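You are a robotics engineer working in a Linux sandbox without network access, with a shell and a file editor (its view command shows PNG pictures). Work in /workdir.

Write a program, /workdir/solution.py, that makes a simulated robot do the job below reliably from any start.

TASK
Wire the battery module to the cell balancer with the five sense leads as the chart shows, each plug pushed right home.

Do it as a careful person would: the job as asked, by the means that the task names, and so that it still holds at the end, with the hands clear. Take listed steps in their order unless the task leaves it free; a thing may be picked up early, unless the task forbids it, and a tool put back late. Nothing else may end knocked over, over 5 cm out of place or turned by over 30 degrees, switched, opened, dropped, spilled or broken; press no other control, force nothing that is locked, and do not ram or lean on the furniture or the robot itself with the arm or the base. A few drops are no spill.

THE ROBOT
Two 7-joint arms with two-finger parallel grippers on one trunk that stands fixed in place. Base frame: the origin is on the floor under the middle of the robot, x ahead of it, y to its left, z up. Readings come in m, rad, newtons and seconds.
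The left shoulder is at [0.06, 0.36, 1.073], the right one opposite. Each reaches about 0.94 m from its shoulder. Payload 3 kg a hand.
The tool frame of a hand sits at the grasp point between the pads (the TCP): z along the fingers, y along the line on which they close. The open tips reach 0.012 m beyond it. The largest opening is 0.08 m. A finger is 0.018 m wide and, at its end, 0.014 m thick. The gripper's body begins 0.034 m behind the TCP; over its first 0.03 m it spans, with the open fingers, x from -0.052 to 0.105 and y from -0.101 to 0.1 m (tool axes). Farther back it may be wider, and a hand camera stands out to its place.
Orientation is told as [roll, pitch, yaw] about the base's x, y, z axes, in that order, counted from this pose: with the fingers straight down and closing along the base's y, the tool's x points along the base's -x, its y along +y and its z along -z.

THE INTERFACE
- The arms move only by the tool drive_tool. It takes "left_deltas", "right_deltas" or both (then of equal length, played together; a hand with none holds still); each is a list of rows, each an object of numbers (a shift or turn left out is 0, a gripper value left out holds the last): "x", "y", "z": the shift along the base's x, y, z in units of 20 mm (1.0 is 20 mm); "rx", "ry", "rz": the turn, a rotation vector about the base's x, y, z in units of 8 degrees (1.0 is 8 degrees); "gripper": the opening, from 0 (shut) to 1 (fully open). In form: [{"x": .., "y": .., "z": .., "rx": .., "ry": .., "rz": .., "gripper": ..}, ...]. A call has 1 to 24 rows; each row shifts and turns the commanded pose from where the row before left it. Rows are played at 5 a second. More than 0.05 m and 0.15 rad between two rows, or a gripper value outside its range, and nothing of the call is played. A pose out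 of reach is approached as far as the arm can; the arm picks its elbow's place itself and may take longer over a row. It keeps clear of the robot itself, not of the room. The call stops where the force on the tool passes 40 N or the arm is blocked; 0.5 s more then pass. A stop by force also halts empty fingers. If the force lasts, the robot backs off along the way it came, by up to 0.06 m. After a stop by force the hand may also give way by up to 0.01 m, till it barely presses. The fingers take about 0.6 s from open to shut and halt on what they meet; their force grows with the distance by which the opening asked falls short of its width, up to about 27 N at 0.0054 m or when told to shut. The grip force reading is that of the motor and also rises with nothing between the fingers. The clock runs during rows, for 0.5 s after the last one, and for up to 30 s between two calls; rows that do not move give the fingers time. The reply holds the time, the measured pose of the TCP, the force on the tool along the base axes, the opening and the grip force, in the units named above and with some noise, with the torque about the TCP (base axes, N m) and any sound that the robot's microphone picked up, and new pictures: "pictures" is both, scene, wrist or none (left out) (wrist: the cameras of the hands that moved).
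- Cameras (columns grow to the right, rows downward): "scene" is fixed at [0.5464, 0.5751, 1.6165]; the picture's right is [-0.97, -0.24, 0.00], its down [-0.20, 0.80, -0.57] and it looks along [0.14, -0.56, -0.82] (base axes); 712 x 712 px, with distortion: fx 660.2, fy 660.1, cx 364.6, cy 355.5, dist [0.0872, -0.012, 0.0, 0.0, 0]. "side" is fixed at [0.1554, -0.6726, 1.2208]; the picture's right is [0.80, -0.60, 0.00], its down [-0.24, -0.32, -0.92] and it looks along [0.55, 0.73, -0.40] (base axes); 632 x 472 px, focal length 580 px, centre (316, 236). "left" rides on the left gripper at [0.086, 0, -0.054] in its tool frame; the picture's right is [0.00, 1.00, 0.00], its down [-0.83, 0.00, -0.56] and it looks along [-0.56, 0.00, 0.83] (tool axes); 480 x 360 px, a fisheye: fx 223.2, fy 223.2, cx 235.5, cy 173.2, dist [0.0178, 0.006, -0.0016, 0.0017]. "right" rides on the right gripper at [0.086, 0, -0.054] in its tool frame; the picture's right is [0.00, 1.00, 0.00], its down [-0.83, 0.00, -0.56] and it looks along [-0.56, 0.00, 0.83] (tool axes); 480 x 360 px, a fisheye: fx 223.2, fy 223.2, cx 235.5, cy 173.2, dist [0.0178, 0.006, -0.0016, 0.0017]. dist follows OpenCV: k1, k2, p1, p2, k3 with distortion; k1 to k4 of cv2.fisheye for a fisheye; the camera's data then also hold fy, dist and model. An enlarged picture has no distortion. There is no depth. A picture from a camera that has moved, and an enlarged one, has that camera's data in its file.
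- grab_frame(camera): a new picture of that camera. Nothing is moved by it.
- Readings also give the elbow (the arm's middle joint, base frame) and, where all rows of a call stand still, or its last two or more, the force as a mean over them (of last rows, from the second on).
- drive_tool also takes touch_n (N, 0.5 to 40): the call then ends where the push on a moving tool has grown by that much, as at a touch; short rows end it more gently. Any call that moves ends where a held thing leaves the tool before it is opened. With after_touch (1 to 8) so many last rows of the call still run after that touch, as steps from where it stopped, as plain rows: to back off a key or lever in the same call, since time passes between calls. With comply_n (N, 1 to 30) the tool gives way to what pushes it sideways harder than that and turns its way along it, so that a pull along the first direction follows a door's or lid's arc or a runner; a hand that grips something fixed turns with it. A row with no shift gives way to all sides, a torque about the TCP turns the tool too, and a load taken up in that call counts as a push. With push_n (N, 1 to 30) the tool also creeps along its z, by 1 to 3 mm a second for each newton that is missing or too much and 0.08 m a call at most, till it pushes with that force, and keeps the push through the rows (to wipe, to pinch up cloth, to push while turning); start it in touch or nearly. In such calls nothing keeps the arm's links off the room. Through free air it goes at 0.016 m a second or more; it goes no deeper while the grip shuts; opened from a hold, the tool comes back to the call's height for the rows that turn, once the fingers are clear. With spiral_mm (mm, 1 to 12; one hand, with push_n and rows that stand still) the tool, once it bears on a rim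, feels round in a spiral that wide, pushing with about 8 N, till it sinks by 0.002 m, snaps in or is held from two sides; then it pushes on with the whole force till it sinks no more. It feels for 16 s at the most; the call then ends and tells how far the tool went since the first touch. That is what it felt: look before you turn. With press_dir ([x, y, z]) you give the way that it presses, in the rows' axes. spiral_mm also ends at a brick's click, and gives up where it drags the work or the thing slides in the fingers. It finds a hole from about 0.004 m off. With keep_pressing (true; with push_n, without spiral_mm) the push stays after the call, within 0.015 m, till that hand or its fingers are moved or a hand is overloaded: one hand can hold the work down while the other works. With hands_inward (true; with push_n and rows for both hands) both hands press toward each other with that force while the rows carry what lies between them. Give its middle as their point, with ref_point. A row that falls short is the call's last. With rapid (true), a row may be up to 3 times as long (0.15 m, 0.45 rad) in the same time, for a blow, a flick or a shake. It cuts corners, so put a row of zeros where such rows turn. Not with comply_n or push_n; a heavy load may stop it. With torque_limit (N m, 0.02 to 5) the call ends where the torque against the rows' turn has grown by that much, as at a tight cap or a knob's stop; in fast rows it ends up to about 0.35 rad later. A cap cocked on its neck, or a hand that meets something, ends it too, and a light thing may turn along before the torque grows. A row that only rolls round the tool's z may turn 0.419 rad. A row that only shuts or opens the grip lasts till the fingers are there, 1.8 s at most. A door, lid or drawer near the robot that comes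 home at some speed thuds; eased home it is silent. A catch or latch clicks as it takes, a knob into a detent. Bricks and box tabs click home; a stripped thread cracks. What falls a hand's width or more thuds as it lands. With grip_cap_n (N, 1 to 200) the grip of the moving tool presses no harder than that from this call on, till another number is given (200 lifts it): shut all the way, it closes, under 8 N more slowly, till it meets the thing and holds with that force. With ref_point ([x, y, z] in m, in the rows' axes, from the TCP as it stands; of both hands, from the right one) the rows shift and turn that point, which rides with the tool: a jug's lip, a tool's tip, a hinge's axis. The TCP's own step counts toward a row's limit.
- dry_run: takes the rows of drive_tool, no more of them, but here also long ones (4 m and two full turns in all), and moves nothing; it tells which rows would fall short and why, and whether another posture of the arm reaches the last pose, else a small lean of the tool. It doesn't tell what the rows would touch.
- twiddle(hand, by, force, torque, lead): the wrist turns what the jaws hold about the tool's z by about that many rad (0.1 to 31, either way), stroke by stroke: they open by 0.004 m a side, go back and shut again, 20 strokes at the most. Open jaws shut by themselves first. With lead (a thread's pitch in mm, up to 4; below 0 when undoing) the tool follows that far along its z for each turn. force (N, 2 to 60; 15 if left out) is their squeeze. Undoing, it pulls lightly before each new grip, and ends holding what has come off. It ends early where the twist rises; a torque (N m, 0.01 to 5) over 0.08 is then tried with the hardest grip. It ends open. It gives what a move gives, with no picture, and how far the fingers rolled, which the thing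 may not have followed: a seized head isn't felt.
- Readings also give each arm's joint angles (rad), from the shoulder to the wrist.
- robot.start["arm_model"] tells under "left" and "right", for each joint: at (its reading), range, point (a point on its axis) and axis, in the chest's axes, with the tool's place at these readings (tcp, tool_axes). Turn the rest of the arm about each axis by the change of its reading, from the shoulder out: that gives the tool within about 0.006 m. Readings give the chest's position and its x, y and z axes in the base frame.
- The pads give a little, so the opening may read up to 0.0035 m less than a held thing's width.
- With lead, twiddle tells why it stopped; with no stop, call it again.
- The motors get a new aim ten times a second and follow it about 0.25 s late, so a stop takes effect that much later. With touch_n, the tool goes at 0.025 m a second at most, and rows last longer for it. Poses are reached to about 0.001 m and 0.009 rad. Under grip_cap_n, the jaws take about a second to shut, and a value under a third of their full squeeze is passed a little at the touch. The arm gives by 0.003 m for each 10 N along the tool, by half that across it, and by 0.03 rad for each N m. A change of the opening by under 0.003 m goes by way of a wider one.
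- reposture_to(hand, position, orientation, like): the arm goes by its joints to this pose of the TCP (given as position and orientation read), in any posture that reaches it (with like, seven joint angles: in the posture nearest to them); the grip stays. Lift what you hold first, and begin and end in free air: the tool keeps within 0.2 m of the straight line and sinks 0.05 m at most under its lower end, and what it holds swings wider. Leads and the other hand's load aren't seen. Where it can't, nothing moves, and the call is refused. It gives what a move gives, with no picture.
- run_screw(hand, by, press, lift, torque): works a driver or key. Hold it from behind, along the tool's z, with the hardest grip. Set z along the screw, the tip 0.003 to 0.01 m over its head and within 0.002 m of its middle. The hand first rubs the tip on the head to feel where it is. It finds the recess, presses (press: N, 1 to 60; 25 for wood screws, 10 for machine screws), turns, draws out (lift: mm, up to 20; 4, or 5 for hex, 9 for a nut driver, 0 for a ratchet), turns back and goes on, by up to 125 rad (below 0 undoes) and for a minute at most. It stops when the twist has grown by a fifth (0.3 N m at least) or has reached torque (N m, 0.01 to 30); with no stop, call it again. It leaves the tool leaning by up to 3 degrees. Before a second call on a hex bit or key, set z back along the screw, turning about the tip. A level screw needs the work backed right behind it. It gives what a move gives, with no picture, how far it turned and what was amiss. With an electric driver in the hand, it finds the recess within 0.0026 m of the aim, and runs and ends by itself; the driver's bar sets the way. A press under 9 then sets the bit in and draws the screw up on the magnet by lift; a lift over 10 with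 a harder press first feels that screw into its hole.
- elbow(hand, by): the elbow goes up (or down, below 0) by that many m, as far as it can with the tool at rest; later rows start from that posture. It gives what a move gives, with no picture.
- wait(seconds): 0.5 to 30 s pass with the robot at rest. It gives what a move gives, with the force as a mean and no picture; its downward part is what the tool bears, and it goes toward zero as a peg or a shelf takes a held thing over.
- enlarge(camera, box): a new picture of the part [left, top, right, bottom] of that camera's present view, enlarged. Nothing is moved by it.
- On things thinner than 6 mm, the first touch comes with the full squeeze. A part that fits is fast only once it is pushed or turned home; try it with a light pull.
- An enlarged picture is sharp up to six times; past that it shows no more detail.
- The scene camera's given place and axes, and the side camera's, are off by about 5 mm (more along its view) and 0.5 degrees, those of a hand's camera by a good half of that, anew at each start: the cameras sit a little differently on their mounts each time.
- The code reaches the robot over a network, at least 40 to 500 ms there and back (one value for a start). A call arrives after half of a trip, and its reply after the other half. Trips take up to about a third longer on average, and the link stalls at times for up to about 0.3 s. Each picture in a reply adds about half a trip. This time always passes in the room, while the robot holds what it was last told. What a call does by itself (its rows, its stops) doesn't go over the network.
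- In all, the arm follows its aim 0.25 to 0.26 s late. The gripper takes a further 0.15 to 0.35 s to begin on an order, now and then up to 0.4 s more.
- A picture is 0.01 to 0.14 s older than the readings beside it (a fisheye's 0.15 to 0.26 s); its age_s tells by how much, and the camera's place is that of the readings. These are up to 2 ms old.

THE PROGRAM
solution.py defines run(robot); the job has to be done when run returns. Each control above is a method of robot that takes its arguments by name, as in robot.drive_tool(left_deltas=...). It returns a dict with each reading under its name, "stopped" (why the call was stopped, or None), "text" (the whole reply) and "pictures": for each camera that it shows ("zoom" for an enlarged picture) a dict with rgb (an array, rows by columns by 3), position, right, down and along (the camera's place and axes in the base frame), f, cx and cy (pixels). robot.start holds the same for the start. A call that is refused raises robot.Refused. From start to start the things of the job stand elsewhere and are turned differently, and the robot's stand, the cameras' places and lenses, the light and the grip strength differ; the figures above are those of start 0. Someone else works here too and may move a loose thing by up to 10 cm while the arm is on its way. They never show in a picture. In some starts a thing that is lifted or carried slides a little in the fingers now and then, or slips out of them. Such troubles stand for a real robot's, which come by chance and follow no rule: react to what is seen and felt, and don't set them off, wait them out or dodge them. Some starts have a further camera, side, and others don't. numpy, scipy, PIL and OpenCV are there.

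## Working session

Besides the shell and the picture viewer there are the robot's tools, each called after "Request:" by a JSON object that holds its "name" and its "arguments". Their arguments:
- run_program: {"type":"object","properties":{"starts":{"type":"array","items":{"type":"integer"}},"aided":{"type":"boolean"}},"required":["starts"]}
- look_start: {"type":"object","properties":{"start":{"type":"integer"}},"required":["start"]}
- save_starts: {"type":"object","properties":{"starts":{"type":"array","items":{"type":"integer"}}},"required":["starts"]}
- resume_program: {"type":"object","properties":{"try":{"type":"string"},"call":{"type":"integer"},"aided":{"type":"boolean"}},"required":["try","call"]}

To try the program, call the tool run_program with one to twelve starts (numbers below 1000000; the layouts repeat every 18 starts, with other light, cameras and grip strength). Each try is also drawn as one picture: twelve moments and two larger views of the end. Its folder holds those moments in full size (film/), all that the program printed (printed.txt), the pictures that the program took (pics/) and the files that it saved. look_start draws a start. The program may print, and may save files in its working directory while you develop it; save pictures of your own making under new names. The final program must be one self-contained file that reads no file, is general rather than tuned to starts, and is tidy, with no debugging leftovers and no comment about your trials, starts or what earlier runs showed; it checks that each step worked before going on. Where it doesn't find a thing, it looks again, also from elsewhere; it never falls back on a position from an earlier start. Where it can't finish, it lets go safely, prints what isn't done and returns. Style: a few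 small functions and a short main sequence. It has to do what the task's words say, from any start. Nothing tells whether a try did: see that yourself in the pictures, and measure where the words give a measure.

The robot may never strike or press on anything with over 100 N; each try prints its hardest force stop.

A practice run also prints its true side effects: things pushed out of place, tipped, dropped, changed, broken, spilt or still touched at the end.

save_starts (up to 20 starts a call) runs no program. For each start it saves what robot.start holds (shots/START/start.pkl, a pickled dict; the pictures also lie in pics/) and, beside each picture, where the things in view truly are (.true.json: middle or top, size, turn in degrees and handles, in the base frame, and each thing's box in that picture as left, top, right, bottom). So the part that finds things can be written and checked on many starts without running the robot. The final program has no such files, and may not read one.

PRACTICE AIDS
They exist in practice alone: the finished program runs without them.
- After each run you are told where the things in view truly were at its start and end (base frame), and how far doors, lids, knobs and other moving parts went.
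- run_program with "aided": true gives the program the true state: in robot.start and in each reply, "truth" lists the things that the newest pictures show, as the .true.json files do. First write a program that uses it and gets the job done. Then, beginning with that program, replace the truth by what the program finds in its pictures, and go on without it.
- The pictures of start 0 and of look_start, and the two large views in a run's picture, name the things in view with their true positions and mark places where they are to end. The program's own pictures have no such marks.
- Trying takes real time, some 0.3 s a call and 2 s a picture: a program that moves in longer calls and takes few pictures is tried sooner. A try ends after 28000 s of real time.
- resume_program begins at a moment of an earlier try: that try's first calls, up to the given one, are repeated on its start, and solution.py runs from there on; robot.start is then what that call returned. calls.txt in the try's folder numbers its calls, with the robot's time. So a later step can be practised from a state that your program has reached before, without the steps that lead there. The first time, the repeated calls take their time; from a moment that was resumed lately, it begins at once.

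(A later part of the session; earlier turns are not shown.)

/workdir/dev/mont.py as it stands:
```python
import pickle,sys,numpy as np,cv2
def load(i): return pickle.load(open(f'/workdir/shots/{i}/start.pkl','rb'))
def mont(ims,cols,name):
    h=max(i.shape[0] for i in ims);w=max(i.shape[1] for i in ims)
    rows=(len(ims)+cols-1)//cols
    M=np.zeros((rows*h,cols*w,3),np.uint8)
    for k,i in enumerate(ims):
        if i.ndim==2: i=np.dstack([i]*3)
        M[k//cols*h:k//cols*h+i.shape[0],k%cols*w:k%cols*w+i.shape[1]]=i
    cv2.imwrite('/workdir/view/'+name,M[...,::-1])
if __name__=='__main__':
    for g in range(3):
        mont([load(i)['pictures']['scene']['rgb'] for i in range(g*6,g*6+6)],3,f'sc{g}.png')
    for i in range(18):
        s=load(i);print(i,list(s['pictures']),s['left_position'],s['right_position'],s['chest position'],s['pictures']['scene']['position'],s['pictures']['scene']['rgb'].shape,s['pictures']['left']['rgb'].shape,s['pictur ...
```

View /workdir/runs/026_start351/film.png

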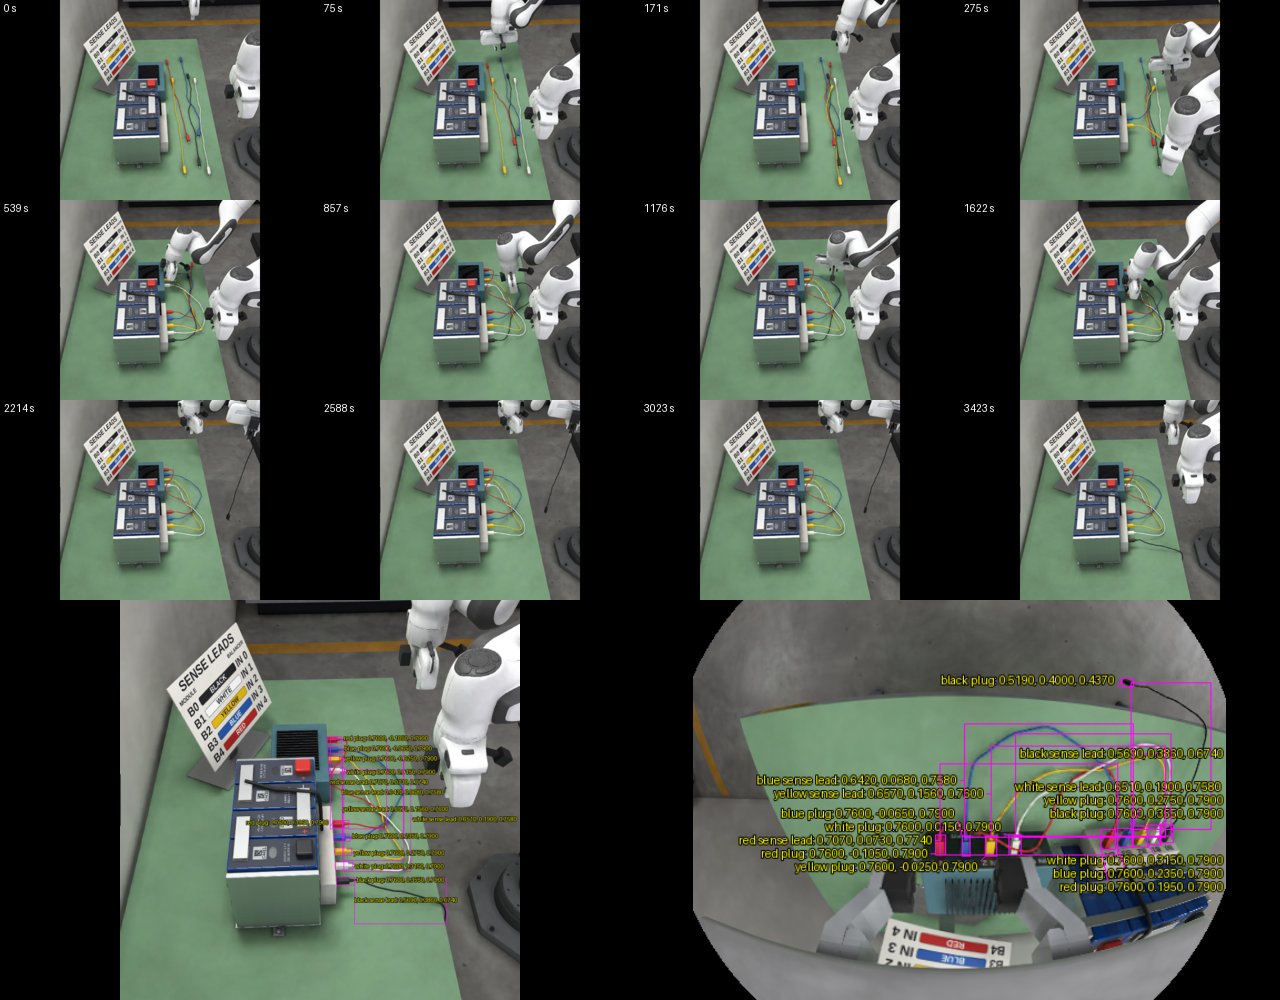

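```bash
cd /workdir && wc -l src/*.py && cat src/e_act.py
```

```text
  244 src/a_base.py
   74 src/b_sockets.py
  231 src/c_plugs.py
  229 src/d_plan.py
  386 src/e_act.py
 1164 total
# ---------------------------------------------------------------- moving about

def raised(place, by):
    return place + [0, 0, by, 0, 0]


def pace(rig, bench, hand):
    """The length of a row: short from low down, where the loop of a plugged lead may have caught on the hand."""
    return 0.012 if bench.home and rig.place(hand)[2] < bench.top(hand) + 0.15 else 0.03


def travel(rig, bench, hand, goal, **options):
    """Go to a place over the leads, if need be by the lane before the devices; the other hand makes room."""
    lane, height = bench.front - 0.13, bench.top(hand) + 0.1
    start, end = rig.place(hand), np.array(goal)
    start[2], end[2] = max(start[2], height), max(end[2], height)
    route = [start, end]
    if min(clearance(at, OPENING, bench.solids()) for at in np.linspace(start, end, 12)[1:-1]) < 0.012:
        route[1:1] = [np.r_[min(at[0], lane), at[1:]] for at in route]
    other, (x, y, z, *angles) = OTHER[hand], rig.place(OTHER[hand])
    if SIDE[hand] * (goal[1] - y) < 0.3:
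        x, z = min(x, lane - 0.05), max(z, height + 0.08)
        rig.go(other, [x, y, z, *angles], [x, goal[1] - SIDE[hand] * 0.36, z, *angles], step=pace(rig, bench, other))
    rig.go(hand, *route, goal, step=pace(rig, bench, hand), **options)


def lookout(bench, hand, view=LOOKOUTS[0]):
    back, out, up, yaw, tilt = view
    return np.array([*bench.panel(SERVES[hand]).centre + [-back, SIDE[hand] * out, up], SIDE[hand] * yaw, tilt])


def survey(rig, bench):
    """Both hands look over their halves of the bench for loose plugs; from elsewhere too, if one is missing."""
    bench.views, sightings = [], []
    for view in LOOKOUTS:
        for hand in HANDS:
            if np.linalg.norm(rig.place(hand)[:3] - lookout(bench, hand, view)[:3]) > 0.01:
                with suppress(Trouble):
                    travel(rig, bench, hand, lookout(bench, hand, view), rest=1)
        for hand in HANDS:
            pic = coloured(rig.look(hand))
            middle = np.array([bench.front - 0.06, pic['position'][1], bench.top(hand)])
            sightings += [(np.linalg.norm(plug.centre - pic['position']), plug)
                          for plug in find_plugs(pic, middle, (0.44, 0.7), bench.solids())]
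            bench.views.append(pic)
        bench.loose = []
        for _, plug in sorted(sightings, key=lambda sighting: sighting[0]):
            if all(other.colour != plug.colour or np.linalg.norm(other.centre - plug.centre) > 0.03
                   for other in bench.loose):
                bench.loose.append(plug)
        bench.ends = open_ends(bench)
        if sum(plug.mismatch < 0.22 for plug in bench.ends.values()) + len(bench.home) == 10:
            break
    bench.last.update({socket: plug.centre for socket, plug in bench.ends.items()})


# ---------------------------------------------------------------- measuring the devices

def measure_panels(rig, bench, devices):
    """Each hand named views its device from three sides, which also tells how its camera is mounted.
    Returns whether the views agree."""
    pics, mismatches = {hand: [] for hand in devices}, []
    for back, out, up, yaw, tilt in PANEL_VIEWS:
        rig.move({hand: [[*bench.panel(device).centre + [-back, SIDE[hand] * out, up], SIDE[hand] * yaw, tilt]]
                  for hand, device in devices.items()}, rest=2)
        for hand, device in devices.items():
            rig.error[hand] = np.zeros(6)
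            pics[hand].append(rig.look(hand, bench.panel(device).sockets, 0.025))
    for hand, device in devices.items():
        bench.panels[hand, device], rig.error[hand], mismatch = fit_panel(pics[hand], device, bench.panel(device))
        mismatches.append(mismatch)
    return max(mismatches) < 1


def locate_devices(rig, bench):
    """Find and measure both rows of sockets. Where the right hand falls short, the left one helps out."""
    for x, y in (0.59, 0.12), (0.55, 0.25), (0.55, -0.02):
        rig.move({hand: [[x, y + SIDE[hand] * 0.2, 0.93, 0, 22]] for hand in HANDS}, rest=1, opening=OPENING)
        bench.panels = {(hand, device): find_panel(rig.look(hand), device) for hand, device in SERVES.items()}
        if not all(bench.panels.values()) or not measure_panels(rig, bench, SERVES):
            continue
        if 'right' in hands_for(bench, 'balancer', 0):
            return
        rig.go('right', lookout(bench, 'right') - [0, 0.2, 0, 0, 0])
        if measure_panels(rig, bench, {'left': 'balancer'}):
            return
    raise Trouble('the sockets were not found')


def look_at_chart(rig, bench):
    x, y, z = bench.panel('balancer').centre
    for aside, up in (-0.03, 0.3), (-0.15, 0.34), (0.06, 0.38):
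        travel(rig, bench, 'right', np.array([x - 0.16, y + aside, z + up, 0, 35]), rest=1)
        bench.chart = read_chart(rig.look('right', [x + 0.26, y, z + 0.11], 0.3))
        if bench.chart:
            return
    raise Trouble('the chart could not be read')


# ---------------------------------------------------------------- handling plugs

def check_held(rig, hand, widest=ASKEW):
    if not rig.holds_plug(hand, widest):
        raise Trouble('the plug is not in the fingers as it should be')


def look_closely(rig, bench, plug, grasp):
    """The plug as it is seen from two sides."""
    hand, above = grasp.hand, raised(grasp.place, 0.08)
    across = min((heading(above[3] + turn) for turn in (90, -90)), key=lambda way: way[0])
    pics = []
    for place in (above + [*0.06 * across + 0.03 * UP, 0, -8], above):
        travel(rig, bench, hand, place, opening=grasp.opening, rest=2)
        pics.append(coloured(rig.look(hand, plug.centre, 0.06)))
    seen = pin_down(pics, plug, bench.top(hand), bench.solids())
    if seen is None:
        raise Trouble('the plug is no longer where it was')
    return seen


def grip_seated(rig, bench, grasp):
    """Close the hand on a plug in its socket. Tells whether it is there."""
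    travel(rig, bench, grasp.hand, raised(grasp.place, 0.03), opening=grasp.opening, rest=1)
    rig.move({grasp.hand: [grasp.place]}, touch_n=6)
    rig.grip(grasp.hand, 0)
    return rig.holds_plug(grasp.hand)


def unplug(rig, bench, socket, grasp):
    if grip_seated(rig, bench, grasp):
        rig.go(grasp.hand, grasp.place - [*0.04 * heading(grasp.place[3]), 0, 0], step=0.005)
    bench.home.discard(socket)
    check_held(rig, grasp.hand)
    return grasp


def pick(rig, bench, socket, grasp, styles):
    """Take the plug meant for a socket and lift it. Returns the grasp as made."""
    if socket in bench.home:
        return unplug(rig, bench, socket, grasp)
    hand, plug = grasp.hand, bench.ends[socket]
    seen = look_closely(rig, bench, plug, grasp)
    if seen.cover > 0.06 and socket not in bench.covered:
        bench.covered.add(socket)
        raise Trouble('a lead lies over the plug')
    bench.covered.discard(socket)
    bench.loose = [other for other in bench.loose if other is not plug]
    grasp = next(grasps(bench, seen, hand, [grasp.style, *styles]), None)
    if grasp is None:
        raise Trouble('there is no room for the hand at the plug')
    travel(rig, bench, hand, raised(grasp.place, 0.018), opening=grasp.opening, rest=1)
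    rig.settle(hand, raised(grasp.place, 0.018))
    rig.move({hand: [grasp.place]}, touch_n=6)
    if rig.place(hand)[2] > grasp.place[2] + 0.004:
        raise Trouble('something lies under the fingers')
    rig.grip(hand, 0)
    check_held(rig, hand)
    rig.go(hand, raised(grasp.place, 0.02), grasp.place + [*0.06 * UP - 0.012 * heading(seen.yaw), 0, 0])
    check_held(rig, hand)
    turn = 180 * round(grasp.turn / 180)
    askew = min(abs(grasp.turn - turn), np.interp(rig.width(hand), [0.013, 0.0256, 0.031], [0, 34, 62]))
    return replace(grasp, turn=turn + np.copysign(askew, grasp.turn - turn))


def lay_down(rig, bench, hand, place):
    travel(rig, bench, hand, raised(place, 0.02))
    check_held(rig, hand)
    rig.move({hand: [raised(place, 0.0005)]}, touch_n=4)
    let_go(rig, hand)


def let_go(rig, hand):
    rig.grip(hand, np.clip(rig.width(hand) + 0.011, OPENING, 0.05))
    rig.move({hand: [raised(rig.place(hand), 0.05)]})


def put_down(rig, bench, hand):
    """Give way to a lead that pulls, lower whatever the hand still holds, away from the devices, and let go."""
    (x, y, z, yaw, tilt), pull = rig.place(hand), rig.now[hand + '_contact_force'][1]
    if abs(pull) > 5 and x < bench.front - 0.08:
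        y += np.copysign(0.07, pull)
        rig.move({hand: [[x, y, z, yaw, tilt]]}, step=0.012)
    if rig.holds_plug(hand, ASKEW):
        x = min(x, bench.front - 0.13)
        rig.move({hand: [[x, y, z, yaw, tilt], [x, y, bench.top(hand) + grasp_height(tilt), yaw, tilt]]}, touch_n=5)
    let_go(rig, hand)


def shift(rig, bench, socket, grasp):
    """Move a plug to a spot where it can be taken for plugging; tug the far one clear of its neighbours."""
    far = bench.ends.get(mate(socket))
    tug = 0.06 * bool(far and not near_devices(bench, far) and not direct_grasp(bench, far, mate(socket)))
    grasp = pick(rig, bench, socket, grasp, CARRYING)
    lay_down(rig, bench, grasp.hand, free_spot(bench, socket, grasp, far_end(bench, socket), tug))


def haul(rig, bench, socket, grasp):
    """Draw a hemmed-in plug away from the devices by the other end of its lead."""
    grasp = pick(rig, bench, socket, grasp, CARRYING)
    route, anchor = haul_route(bench, grasp, far_end(bench, socket))
    travel(rig, bench, grasp.hand, route[0])
    rig.go(grasp.hand, route[1], step=0.025)
    bench.loose = [other for other in bench.loose if other is not bench.ends.get(mate(socket))]
    lay_down(rig, bench, grasp.hand, free_spot(bench, socket, grasp, anchor))


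def look_in_hand(rig, bench, hand, socket):
    """Tip the held plug toward the mat before its socket and see how it lies in the fingers."""
    panel = bench.panel(socket[0], hand)
    travel(rig, bench, hand, np.array([*panel.socket(socket[1]) + [-0.14, 0, 0.05], panel.yaw, -12]), rest=1)
    check_held(rig, hand, STRAIGHT)
    place = rig.place(hand)
    usual = usual_hold(place, 90 * (rig.width(hand) > 0.012))
    return place, held_plug(rig.look(hand, usual.centre, 0.04), usual)


def press(rig, hand, panel, **options):
    """Push the held plug toward the panel. Tells whether it has snapped in."""
    rig.drive({hand: [{}] * (2 if options else 8)}, push_n=18, press_dir=heading(panel.yaw).tolist(), **options)
    return rig.heard('snap')


def insert(rig, hand, panel, number, hold):
    """Feel the pin into its socket and push it home; if it binds, let it straighten in a slack grip."""
    rig.go(hand, raised(socket_place(panel, number, 0.04, hold), 0.03), socket_place(panel, number, 0.028, hold), rest=1)
    check_held(rig, hand)
    rig.sounds.discard('snap')
    home = press(rig, hand, panel, spiral_mm=5)
    gap = (socket_place(panel, number, 0, hold) - rig.place(hand))[:3] @ heading(panel.yaw)
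    if not home and gap < 0.0125:
        rig.grip(hand, 0, grip_cap_n=3)
        rig.move({hand: [socket_place(panel, number, gap - 0.001)]})
        rig.grip(hand, 0, grip_cap_n=200)
        home = press(rig, hand, panel, spiral_mm=2) or press(rig, hand, panel)
    if not home:
        rig.go(hand, rig.place(hand) - [*0.03 * heading(panel.yaw), 0, 0])
    return home


def plug_in(rig, bench, socket, grasp):
    hand, (device, number) = grasp.hand, socket
    grasp = pick(rig, bench, socket, grasp, PLUGGING)
    for _ in range(2):
        if insert(rig, hand, bench.panel(device, hand), number, look_in_hand(rig, bench, hand, socket)):
            bench.home.add(socket)
            bench.last.pop(socket, None)
            return let_go(rig, hand)
    lay_down(rig, bench, hand, free_spot(bench, socket, grasp, far_end(bench, socket)))
    raise Trouble('the plug did not go home')


def gaps(rig, bench, device):
    """How much farther than the others each plug of a device stands out, as seen from straight above."""
    hand, found = hands_for(bench, device, 0)[0], {}
    panel = bench.panel(device, hand)
    with suppress(Trouble):
        travel(rig, bench, hand, np.array([*panel.centre + [-0.032, 0, 0.175], SIDE[hand] * 90, 0]), rest=2)
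    pic = coloured(rig.look(hand, panel.sockets - [0.02, 0, 0], 0.04))
    pic['maps']['black'] = np.maximum(pic['maps']['black'], pic['maps']['white'])    # it glares from this side
    for number in (n for d, n in bench.home if d == device):
        seated = Plug(bench.chart[number], panel.socket(number) - BODY[0] / 2 * heading(panel.yaw), panel.yaw)
        seen = best_fit([pic], [replace(seated, roll=roll) for roll in (0, 60, -60)],
                        [0.005, 0.001, 0.0002, 1, 1, 20], bench.devices, worst=0.42)
        gap = (seated.centre - seen.centre) @ heading(panel.yaw) if seen else PIN
        found[device, number] = gap + 0.0005 * (seated.colour == 'black') if gap > -0.004 else PIN
    usual = min(np.percentile(list(found.values()), 30), 0.003)
    return {socket: gap - usual for socket, gap in found.items()}


def doubtful_plugs(rig, bench, limit):
    devices = sorted({device for device, _ in bench.home})
    return [socket for device in devices for socket, gap in gaps(rig, bench, device).items() if gap > limit]


def press_again(rig, bench, socket, grasp):
    """Push a plug home once more, or note that it has come out."""
    if grip_seated(rig, bench, grasp):
        press(rig, grasp.hand, bench.panel(socket[0], grasp.hand))
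    else:
        bench.home.discard(socket)
    let_go(rig, grasp.hand)


# ---------------------------------------------------------------- the job

def plugging_cost(bench, socket):
    """Leads with a plug between the devices or near them go first, before other leads come to lie over it;
    of a lead's two ends, the one that does not drag the other."""
    plug, side = bench.ends[socket], SIDE[SERVED_BY[socket[0]]]
    at = bench.panel(socket[0]).socket(socket[1])
    remote = [5 * SIDE[SERVED_BY[end[0]]] * (bench.ends[end].centre[1] - bench.middle) - 3 * bench.ends[end].centre[0]
              for end in (socket, mate(socket)) if end in bench.ends]
    others = [other for place, other in bench.ends.items() if place[0] == socket[0] and place != socket]
    ring = np.array([[0.024 * x, 0.014 * y, -0.005] for x, y, _ in map(heading, range(0, 360, 5))])
    touched = sum(bench.shows(plug.colour, other.at(ring)).max() > 0.7 for other in others)
    fenced = sum(side * (other.centre[1] - at[1]) < 0.03 for other in others)
    taut = max(0, np.linalg.norm(far_end(bench, socket) - at + [0.06, 0, 0]) - (LEAD - 0.07))
    return 0.8 * min(remote) + 0.2 * remote[0] + 0.6 * touched + 0.6 * fenced + min(30 * taut, 3)


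def near_devices(bench, plug):
    """Whether it is the devices, or the plugs in them, that keep a hand from taking a plug for plugging."""
    return clearance(np.array([*plug.at([-BEHIND, 0, 0.011]), plug.yaw, TILT]), OPENING, bench.solids(True)) < 0.006


def next_step(bench):
    """What to do now, as (action, socket, grasp), or None. Plugs near the devices are freed first. Then
    leads are plugged in whose ends both lie ready; what is covered or was tried before waits. A plug that
    cannot be got at in any other way is drawn out by its other end, even if that has to be unplugged."""
    ends, steps = bench.ends, []
    direct = {socket: direct_grasp(bench, plug, socket) for socket, plug in ends.items()}
    carry = {socket: direct[socket] or any_grasp(bench, plug) for socket, plug in ends.items()}
    hemmed = {socket for socket, plug in ends.items() if not direct[socket] and near_devices(bench, plug)}
    for socket, plug in ends.items():
        far = mate(socket)
        if not carry[socket]:
            continue
        lost, x = far not in ends and far not in bench.home, far_end(bench, socket)[0]
        ready = far in bench.home or direct.get(far)
        if lost or far in hemmed and not carry[far]:
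            choices = [(haul, 20 if lost and x < bench.front - 0.08 else x + 0.015)]
        elif not direct[socket]:
            choices = [(shift, plug.centre[0] if socket in hemmed else 12)]
        else:
            choices = [(shift, 15 if ready else 13)]
        if direct[socket]:
            choices.append((plug_in, plugging_cost(bench, socket) + (7 if ready else 30)))
        waits = max(ramp(plug.cover, 0.02, 0.1), socket in bench.covered)
        steps += [(cost + 10 * waits, action, socket, carry[socket]) for action, cost in choices]
    steps += [(30, haul, socket, seated_grasp(bench, socket)) for socket in bench.home if mate(socket) not in bench.home]
    return min(steps, key=lambda step: step[0] + 4 * bench.tries[step[1:3]])[1:] if steps else None


def attempt(rig, bench, action, socket, grasp):
    bench.tries[action, socket] += 1
    try:
        action(rig, bench, socket, grasp)
    except (Trouble, rig.robot.Refused):
        bench.failed[bench.chart[socket[1]], grasp.hand, grasp.style] += 1
        put_down(rig, bench, grasp.hand)


def wire_up(rig, bench):
    while len(bench.home) < 10 and sum(bench.tries.values()) < 60:
        if rig.heard('pop'):
            for socket in doubtful_plugs(rig, bench, 0.002):
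                attempt(rig, bench, press_again, socket, seated_grasp(bench, socket))
        survey(rig, bench)
        step = next_step(bench)
        if step is None:
            return
        attempt(rig, bench, *step)


def check_and_mend(rig, bench):
    """Look at all plugs and see to those that may not be right home. Returns the sockets still in doubt."""
    doubts = doubtful_plugs(rig, bench, 0.0007)
    for remedy in press_again, plug_in, press_again:
        if not doubts:
            break
        for socket in doubts:
            attempt(rig, bench, remedy, socket, seated_grasp(bench, socket))
        wire_up(rig, bench)
        doubts = doubtful_plugs(rig, bench, 0.0013)
    return doubts


def stand_clear(rig):
    for hand in HANDS:
        let_go(rig, hand)
        rig.move({hand: [[0.55, *rig.place(hand)[1:3], 0, 0]]})


def run(robot):
    rig, bench, doubts = Rig(robot), Bench(), []
    try:
        locate_devices(rig, bench)
        look_at_chart(rig, bench)
        wire_up(rig, bench)
        doubts = check_and_mend(rig, bench)
    except (Trouble, robot.Refused) as trouble:
        print('Stopped:', trouble)
    stand_clear(rig)
    undone = [LABEL[device] + str(number) for device, number in product(SHAPES, range(5))
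              if (device, number) not in bench.home or (device, number) in doubts]
    print('Not plugged right home: ' + ', '.join(undone) if undone else 'All five leads are plugged in.')
```

```bash
cd /workdir && cat dev/lg.sh && cat dev/sum.sh && cat dev/show.py && cat dev/tail.py && ls runs/026_start351 | head -30
```

```text
#!/bin/bash
# lg.sh run : the notes of a run, shortened
grep '^#' /workdir/runs/$1/log.txt | sed 's/^# //; s/np.float64//g; s/array//g; s/  */ /g' | grep -v '^guess\|Panel' | cut -c1-${2:-200}
#!/bin/bash
# sum.sh prefix : troubles, pops and gaps of a batch
cd /workdir
for r in runs/$1*; do echo "== ${r##*start}" $(grep '^# gaps' $r/log.txt | tr -d "'\n" | sed 's/# gaps//g; s/[bm][0-9]: //g; s/-0\.0/0/g; s/0\././g; s/,//g')
awk '/^# STEP/{s=$3$4" "$5" "$6" "$7$8$9} /^[0-9]/{n=$1} /^# TROUBLE/{print "  ",n,s,substr($0,11,45)} /heard: (pop|thud)/{print "  ",n,s,"POP/THUD"} /^# depth.*False/{print "  ",n,s,"miss"}' $r/log.txt | tr -d "'()"; done
import sys,pickle,glob
sys.path.insert(0,'/workdir/dev')
from mont import mont
ims=[]
for f in sys.argv[3:]:
    r=pickle.load(open(f,'rb'))[0]
    ims+= [p['rgb'] for p in r['pictures'].values()]
mont(ims,int(sys.argv[2]),sys.argv[1])
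np.set_printoptions(precision=4, suppress=True, linewidth=200)
_run = run
def NOTE(*a): SPY.note('#', *(f'{x.colour}{(x.centre*1e3).round(1)} y{x.yaw:.1f} p{x.rise:.1f} r{x.roll:.0f} c{x.cover:.2f} m{x.mismatch:.2f}' if isinstance(x, Plug) else x for x in a))
def after(name):
    def deco(hook):
        f = globals()[name]
        def g(*a, **k):
            r = f(*a, **k); hook(r, *a, **k); return r
        globals()[name] = g
    return deco
@after('best_fit')
def _(r, *a, **k): NOTE('fit', r)
@after('pin_down')
def _(r, pics, plug, *a):
    NOTE('guess', plug)
    if SPY.truth: SPY.note('# true', [(x['centre'], x['yaw'], x.get('tilt')) for x in SPY.truth if 'plug' in x['name'] and plug.colour in x['name'] and np.linalg.norm(x['centre'] - plug.centre) < 0.1])
@after('held_plug')
def _(seen, pic, usual):
    t = [(x['centre'], x.get('tilt')) for x in SPY.truth or [] if 'plug' in x['name'] and np.linalg.norm(x['centre'] - usual.centre) < 0.03]
    NOTE('held seen', ((seen.centre - usual.centre) @ frame(usual.yaw, usual.rise) * 1e3).round(1), round(seen.rise - usual.rise, 1),
         'true', [(((c - usual.at([0.002, 0, 0])) @ frame(usual.yaw, usual.rise) * 1e3).round(1), round(k - 90 - usual.rise, 1)) for c, k in t])
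@after('measure_panels')
def _(r, rig, bench, devices):
    for hand, device in devices.items(): NOTE(hand, device, bench.panels[hand, device], rig.error[hand] * 1e3, int(r))
@after('haul_route')
def _(r, *a): NOTE('haul', *r)
@after('insert')
def _(r, rig, hand, panel, number, hold): NOTE('depth', (rig.place(hand) - socket_place(panel, number, 0, hold)) * [1e3, 1e3, 1e3, 1, 1], r)
@after('gaps')
def _(r, *a): NOTE('gaps', {s[0][0] + str(s[1]): round(float(g) * 1e3, 1) for s, g in sorted(r.items())})
@after('press_again')
def _(r, rig, bench, s, g): NOTE('PRESSED', s, s in bench.home); SPY.count['press'] += 1
@after('next_step')
def _(r, bench):
    out = []
    for s, p in bench.ends.items():
        d = direct_grasp(bench, p, s)
        out.append(f'{s[0][0]}{s[1]}({1e3 * (bench.front - p.centre[0]):.0f},{1e3 * (p.centre[1] - bench.panel(s[0]).socket(s[1])[1]):.0f},{p.yaw:.0f}){d.style[0] if d else "c" if any_grasp(bench, p) else "X"}{"h" * (not d and bool(near_devices(bench, p)))}{"" if p.cover < 0.02 else f"/{p.cover:.2f}"}')
    NOTE('ends', *out)
    if r: NOTE('STEP', r[1], r[0].__name__, r[2].hand, r[2].style); SPY.count[r[0].__name__] += 1
def _init(self, *a): Exception.__init__(self, *a); NOTE('TROUBLE', *a); SPY.count['trouble'] += 1
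Trouble.__init__ = _init
def run(robot):
    global SPY
    SPY = Spy(robot)
    _run(SPY)
    print(dict(SPY.count))
calls.txt
film
film.png
log.txt
p002.pkl
p003.pkl
p005.pkl
p006.pkl
p008.pkl
p009.pkl
p011.pkl
p012.pkl
p014.pkl
p017.pkl
p018.pkl
p020.pkl
p022.pkl
p033.pkl
p034.pkl
p036.pkl
p038.pkl
p042.pkl
p043.pkl
p045.pkl
p047.pkl
p057.pkl
p058.pkl
p061.pkl
p062.pkl
p064.pkl
```

```bash
cd /workdir && awk '/^[0-9]/{n=$1} n>=278 && n<=316' runs/026_start351/log.txt | sed 's/np.float64//g; s/array//g; s/  */ /g' | cut -c1-330
```

```text
278 599.8 drive r 2 [0.6307, -0.0905, 0.8858] [0.1, -17.6, -53.1] F [-0.4, 0.6, 0.2] w 0.0484 q [1.1, 0.6, -0.7, 1.9, 0.0, 0.7, 1.4]
279 602.2 drive r 9 [0.5955, -0.1237, 0.9295] [0.0, -10.0, 0.1] F [-0.1, 0.0, 0.7] w 0.0484 q [0.8, 0.3, -0.4, 2.2, 0.1, 0.5, 0.4]
280 grab_frame left None
281 grab_frame right None
# ends b0(140,-150,-83)28/0.08
# STEP ('balancer', 0) plug_in right (28, 18.0, -0.005)
282 610.0 drive r 10 [0.5837, -0.1254, 0.8676] [0.0, -9.4, -55.3] F [0.5, -0.2, -0.8] w 0.0372 q [1.0, 0.4, -0.6, 2.2, 0.1, 0.6, 1.3]
283 enlarge right [233, 52, 372, 190]
284 612.9 drive r 10 [0.6332, -0.0901, 0.839] [0.1, -17.5, -55.2] F [-0.7, 0.3, 0.1] w 0.0372 q [1.1, 0.7, -0.6, 1.9, 0.1, 0.6, 1.5]
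285 enlarge right [142, 38, 316, 213]
# fit black[635. -94. 745.] y-82.6 p-1.6 r-2 c0.08 m0.17
# guess black[633.2 -94.4 746.6] y-83.2 p-0.2 r1 c0.08 m0.14
286 616.6 drive r 9 [0.6347, -0.0891, 0.7765] [-0.1, -16.4, -54.4] F [-1.5, 0.6, 0.4] w 0.0372 q [1.0, 0.8, -0.5, 1.9, 0.2, 0.5, 1.4]
287 617.7 drive r 2 [0.6323, -0.0903, 0.7757] [0.2, -16.6, -54.8] F [0.1, 0.1, -0.3] w 0.0372 q [1.0, 0.8, -0.5, 1.9, 0.2, 0.5, 1.4]
288 619.0 drive r 1 [0.6324, -0.091, 0.759] [0.5, -16.7, -55.0] F [3.5, -0.3, 2.5] w 0.038 q [1.0, 0.8, -0.5, 1.9, 0.2, 0.5, 1.4]
289 620.3 drive r 1 [0.6347, -0.0901, 0.761] [0.9, -16.6, -55.1] F [8.2, 0.8, 4.1] w 0.012 q [1.0, 0.8, -0.5, 1.9, 0.2, 0.5, 1.4]
290 621.5 drive r 3 [0.629, -0.079, 0.8165] [0.0, -16.4, -54.9] F [0.5, -0.1, -0.4] w 0.0116 q [1.0, 0.7, -0.6, 1.9, 0.1, 0.6, 1.5]
291 625.2 drive r 15 [0.632, 0.0566, 0.837] [0.0, 11.9, -0.1] F [-0.3, -0.5, -0.3] w 0.0112 q [0.7, 0.9, -0.1, 1.3, 0.2, 1.1, 0.5]
292 enlarge right [148, 157, 316, 326]
# held seen [0. 1.2 0.2] 7.6 true []
293 627.3 drive r 6 [0.7272, 0.0532, 0.8] [0.1, -10.3, -0.1] F [-0.4, -0.6, 0.2] w 0.0112 q [0.7, 1.0, -0.2, 1.2, 0.1, 0.8, 0.6]
294 640.9 drive r 2 [0.7597, 0.0544, 0.7977] [-1.4, -6.4, 0.2] F [-3.9, 0.1, 0.4] w 0.0112 q [0.6, 1.3, -0.2, 0.7, 0.1, 1.0, 0.5] the right tool went since the first touch: [0.0233, 0.0004, -0.0013] stopped in row 2 (right hand): it sank and bears again, or is held from two sides; the commanded pose is now the measured one
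295 642.2 drive r 1 [0.7599, 0.0543, 0.7976] [-1.5, -6.3, 0.1] F [-6.2, -0.9, 1.2] w 0.0116 q [0.6, 1.3, -0.2, 0.7, 0.1, 1.1, 0.5]
296 643.3 drive r 2 [0.7581, 0.0562, 0.798] [0.0, -17.8, 0.3] F [-7.9, -0.2, -2.4] w 0.0117 q [0.7, 1.1, -0.2, 1.1, 0.0, 0.7, 0.6]
297 644.6 drive r 1 [0.7581, 0.0564, 0.7987] [-0.1, -17.9, 0.4] F [-6.0, 1.0, -2.1] w 0.011 q [0.7, 1.1, -0.2, 1.1, 0.0, 0.7, 0.6]
298 661.5 drive r 2 [0.7584, 0.0561, 0.7989] [-0.8, -18.1, 0.5] F [-8.2, 1.0, 2.6] w 0.011 q [0.7, 1.1, -0.2, 1.1, 0.0, 0.7, 0.6] the right tool went since the first touch: [0.0002, -0.0003, 0.0002]
299 663.7 drive r 8 [0.7587, 0.0561, 0.799] [-0.3, -17.5, 0.6] F [-17.5, -2.2, 3.2] w 0.011 q [0.7, 1.1, -0.2, 1.1, 0.0, 0.7, 0.6]
300 664.7 drive r 1 [0.7367, 0.0543, 0.8005] [0.2, -18.1, -0.1] F [0.1, -0.1, 0.9] w 0.011 q [0.7, 1.0, -0.2, 1.3, 0.0, 0.6, 0.6]
# depth [-18.5866 -0.5003 -1.1261 -0.233 7.745 ] False
301 668.2 drive r 14 [0.6324, 0.056, 0.8376] [0.1, 12.1, 0.7] F [-0.9, 0.7, 0.2] w 0.011 q [0.6, 0.9, -0.1, 1.3, 0.2, 1.1, 0.5]
302 enlarge right [148, 157, 316, 326]
# held seen [-0. 1.5 -1.1] 7.2 true []
303 670.3 drive r 6 [0.7258, 0.0532, 0.8006] [0.0, -10.8, 0.6] F [0.2, 0.7, -0.3] w 0.011 q [0.7, 1.0, -0.2, 1.2, 0.1, 0.7, 0.6]
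304 690.1 drive r 2 [0.76, 0.0507, 0.805] [0.1, -10.5, 0.6] F [-7.3, 2.5, -0.3] w 0.011 q [0.6, 1.2, -0.2, 1.0, 0.1, 0.9, 0.5] the right tool went since the first touch: [-0.0002, -0.0026, 0.0048]
305 691.5 drive r 1 [0.7599, 0.0511, 0.805] [0.1, -10.8, 0.6] F [-6.2, 3.3, -0.4] w 0.0113 q [0.6, 1.2, -0.2, 1.0, 0.1, 0.9, 0.5]
306 692.4 drive r 1 [0.7594, 0.0535, 0.8022] [-0.3, -17.9, 0.0] F [-9.8, -3.4, 2.7] w 0.012 q [0.7, 1.1, -0.2, 1.1, 0.0, 0.7, 0.6]
307 693.7 drive r 1 [0.7595, 0.0532, 0.8021] [-0.5, -18.1, -0.1] F [-10.5, -4.2, 2.0] w 0.0108 q [0.7, 1.1, -0.2, 1.1, 0.0, 0.7, 0.6]
308 710.5 drive r 2 [0.7596, 0.0526, 0.8009] [-0.6, -18.3, 0.4] F [-10.1, -1.9, 2.7] w 0.0108 q [0.7, 1.1, -0.2, 1.1, -0.0, 0.7, 0.6] the right tool went since the first touch: [-0.0001, -0.0009, -0.0012]
309 712.8 drive r 8 [0.7601, 0.0526, 0.8009] [0.3, -17.9, -0.1] F [-19.6, -4.3, 4.6] w 0.0108 q [0.7, 1.1, -0.2, 1.1, 0.0, 0.7, 0.6]
310 713.6 drive r 1 [0.7355, 0.0511, 0.7996] [0.2, -18.5, -0.1] F [-0.3, 0.0, -0.2] w 0.0108 q [0.7, 1.0, -0.2, 1.3, -0.0, 0.6, 0.6]
# depth [-19.849 -3.4505 -3.2869 -0.2137 7.6686] False
311 719.4 drive r 24 [0.592, -0.0631, 0.8003] [0.0, -17.8, -94.9] F [-0.2, -0.7, -1.1] w 0.0108 q [1.3, 0.9, -0.8, 1.8, 0.5, 0.9, 2.0]
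312 720.5 drive r 2 [0.5931, -0.0573, 0.7864] [0.3, -17.3, -94.8] F [0.1, 7.5, 12.8] w 0.0108 q [1.3, 0.9, -0.8, 1.8, 0.5, 0.9, 2.0]
313 721.5 drive r 1 [0.5934, -0.0579, 0.7855] [0.2, -17.2, -94.7] F [0.3, -0.1, 0.1] w 0.0108 q [1.3, 0.9, -0.8, 1.8, 0.5, 0.9, 2.0] stopped in row 1 (right hand): the force on the tool changed by as much as was asked; the commanded pose now lies on the row's line, as far along as the tool got
314 722.8 drive r 1 [0.5935, -0.0578, 0.7858] [0.2, -17.1, -94.7] F [0.4, -0.3, 0.8] w 0.0219 q [1.3, 0.9, -0.8, 1.8, 0.5, 0.9, 2.0]
315 723.8 drive r 2 [0.5929, -0.0568, 0.8364] [0.3, -17.1, -94.7] F [-0.2, 0.0, -0.3] w 0.0219 q [1.3, 0.8, -0.8, 1.8, 0.4, 1.0, 2.0]
# TROUBLE the plug did not go home
316 725.0 drive r 1 [0.5928, -0.0571, 0.8359] [0.3, -17.1, -94.7] F [-0.3, -0.1, 0.7] w 0.0332 q [1.3, 0.8, -0.8, 1.8, 0.4, 1.0, 2.0]
```

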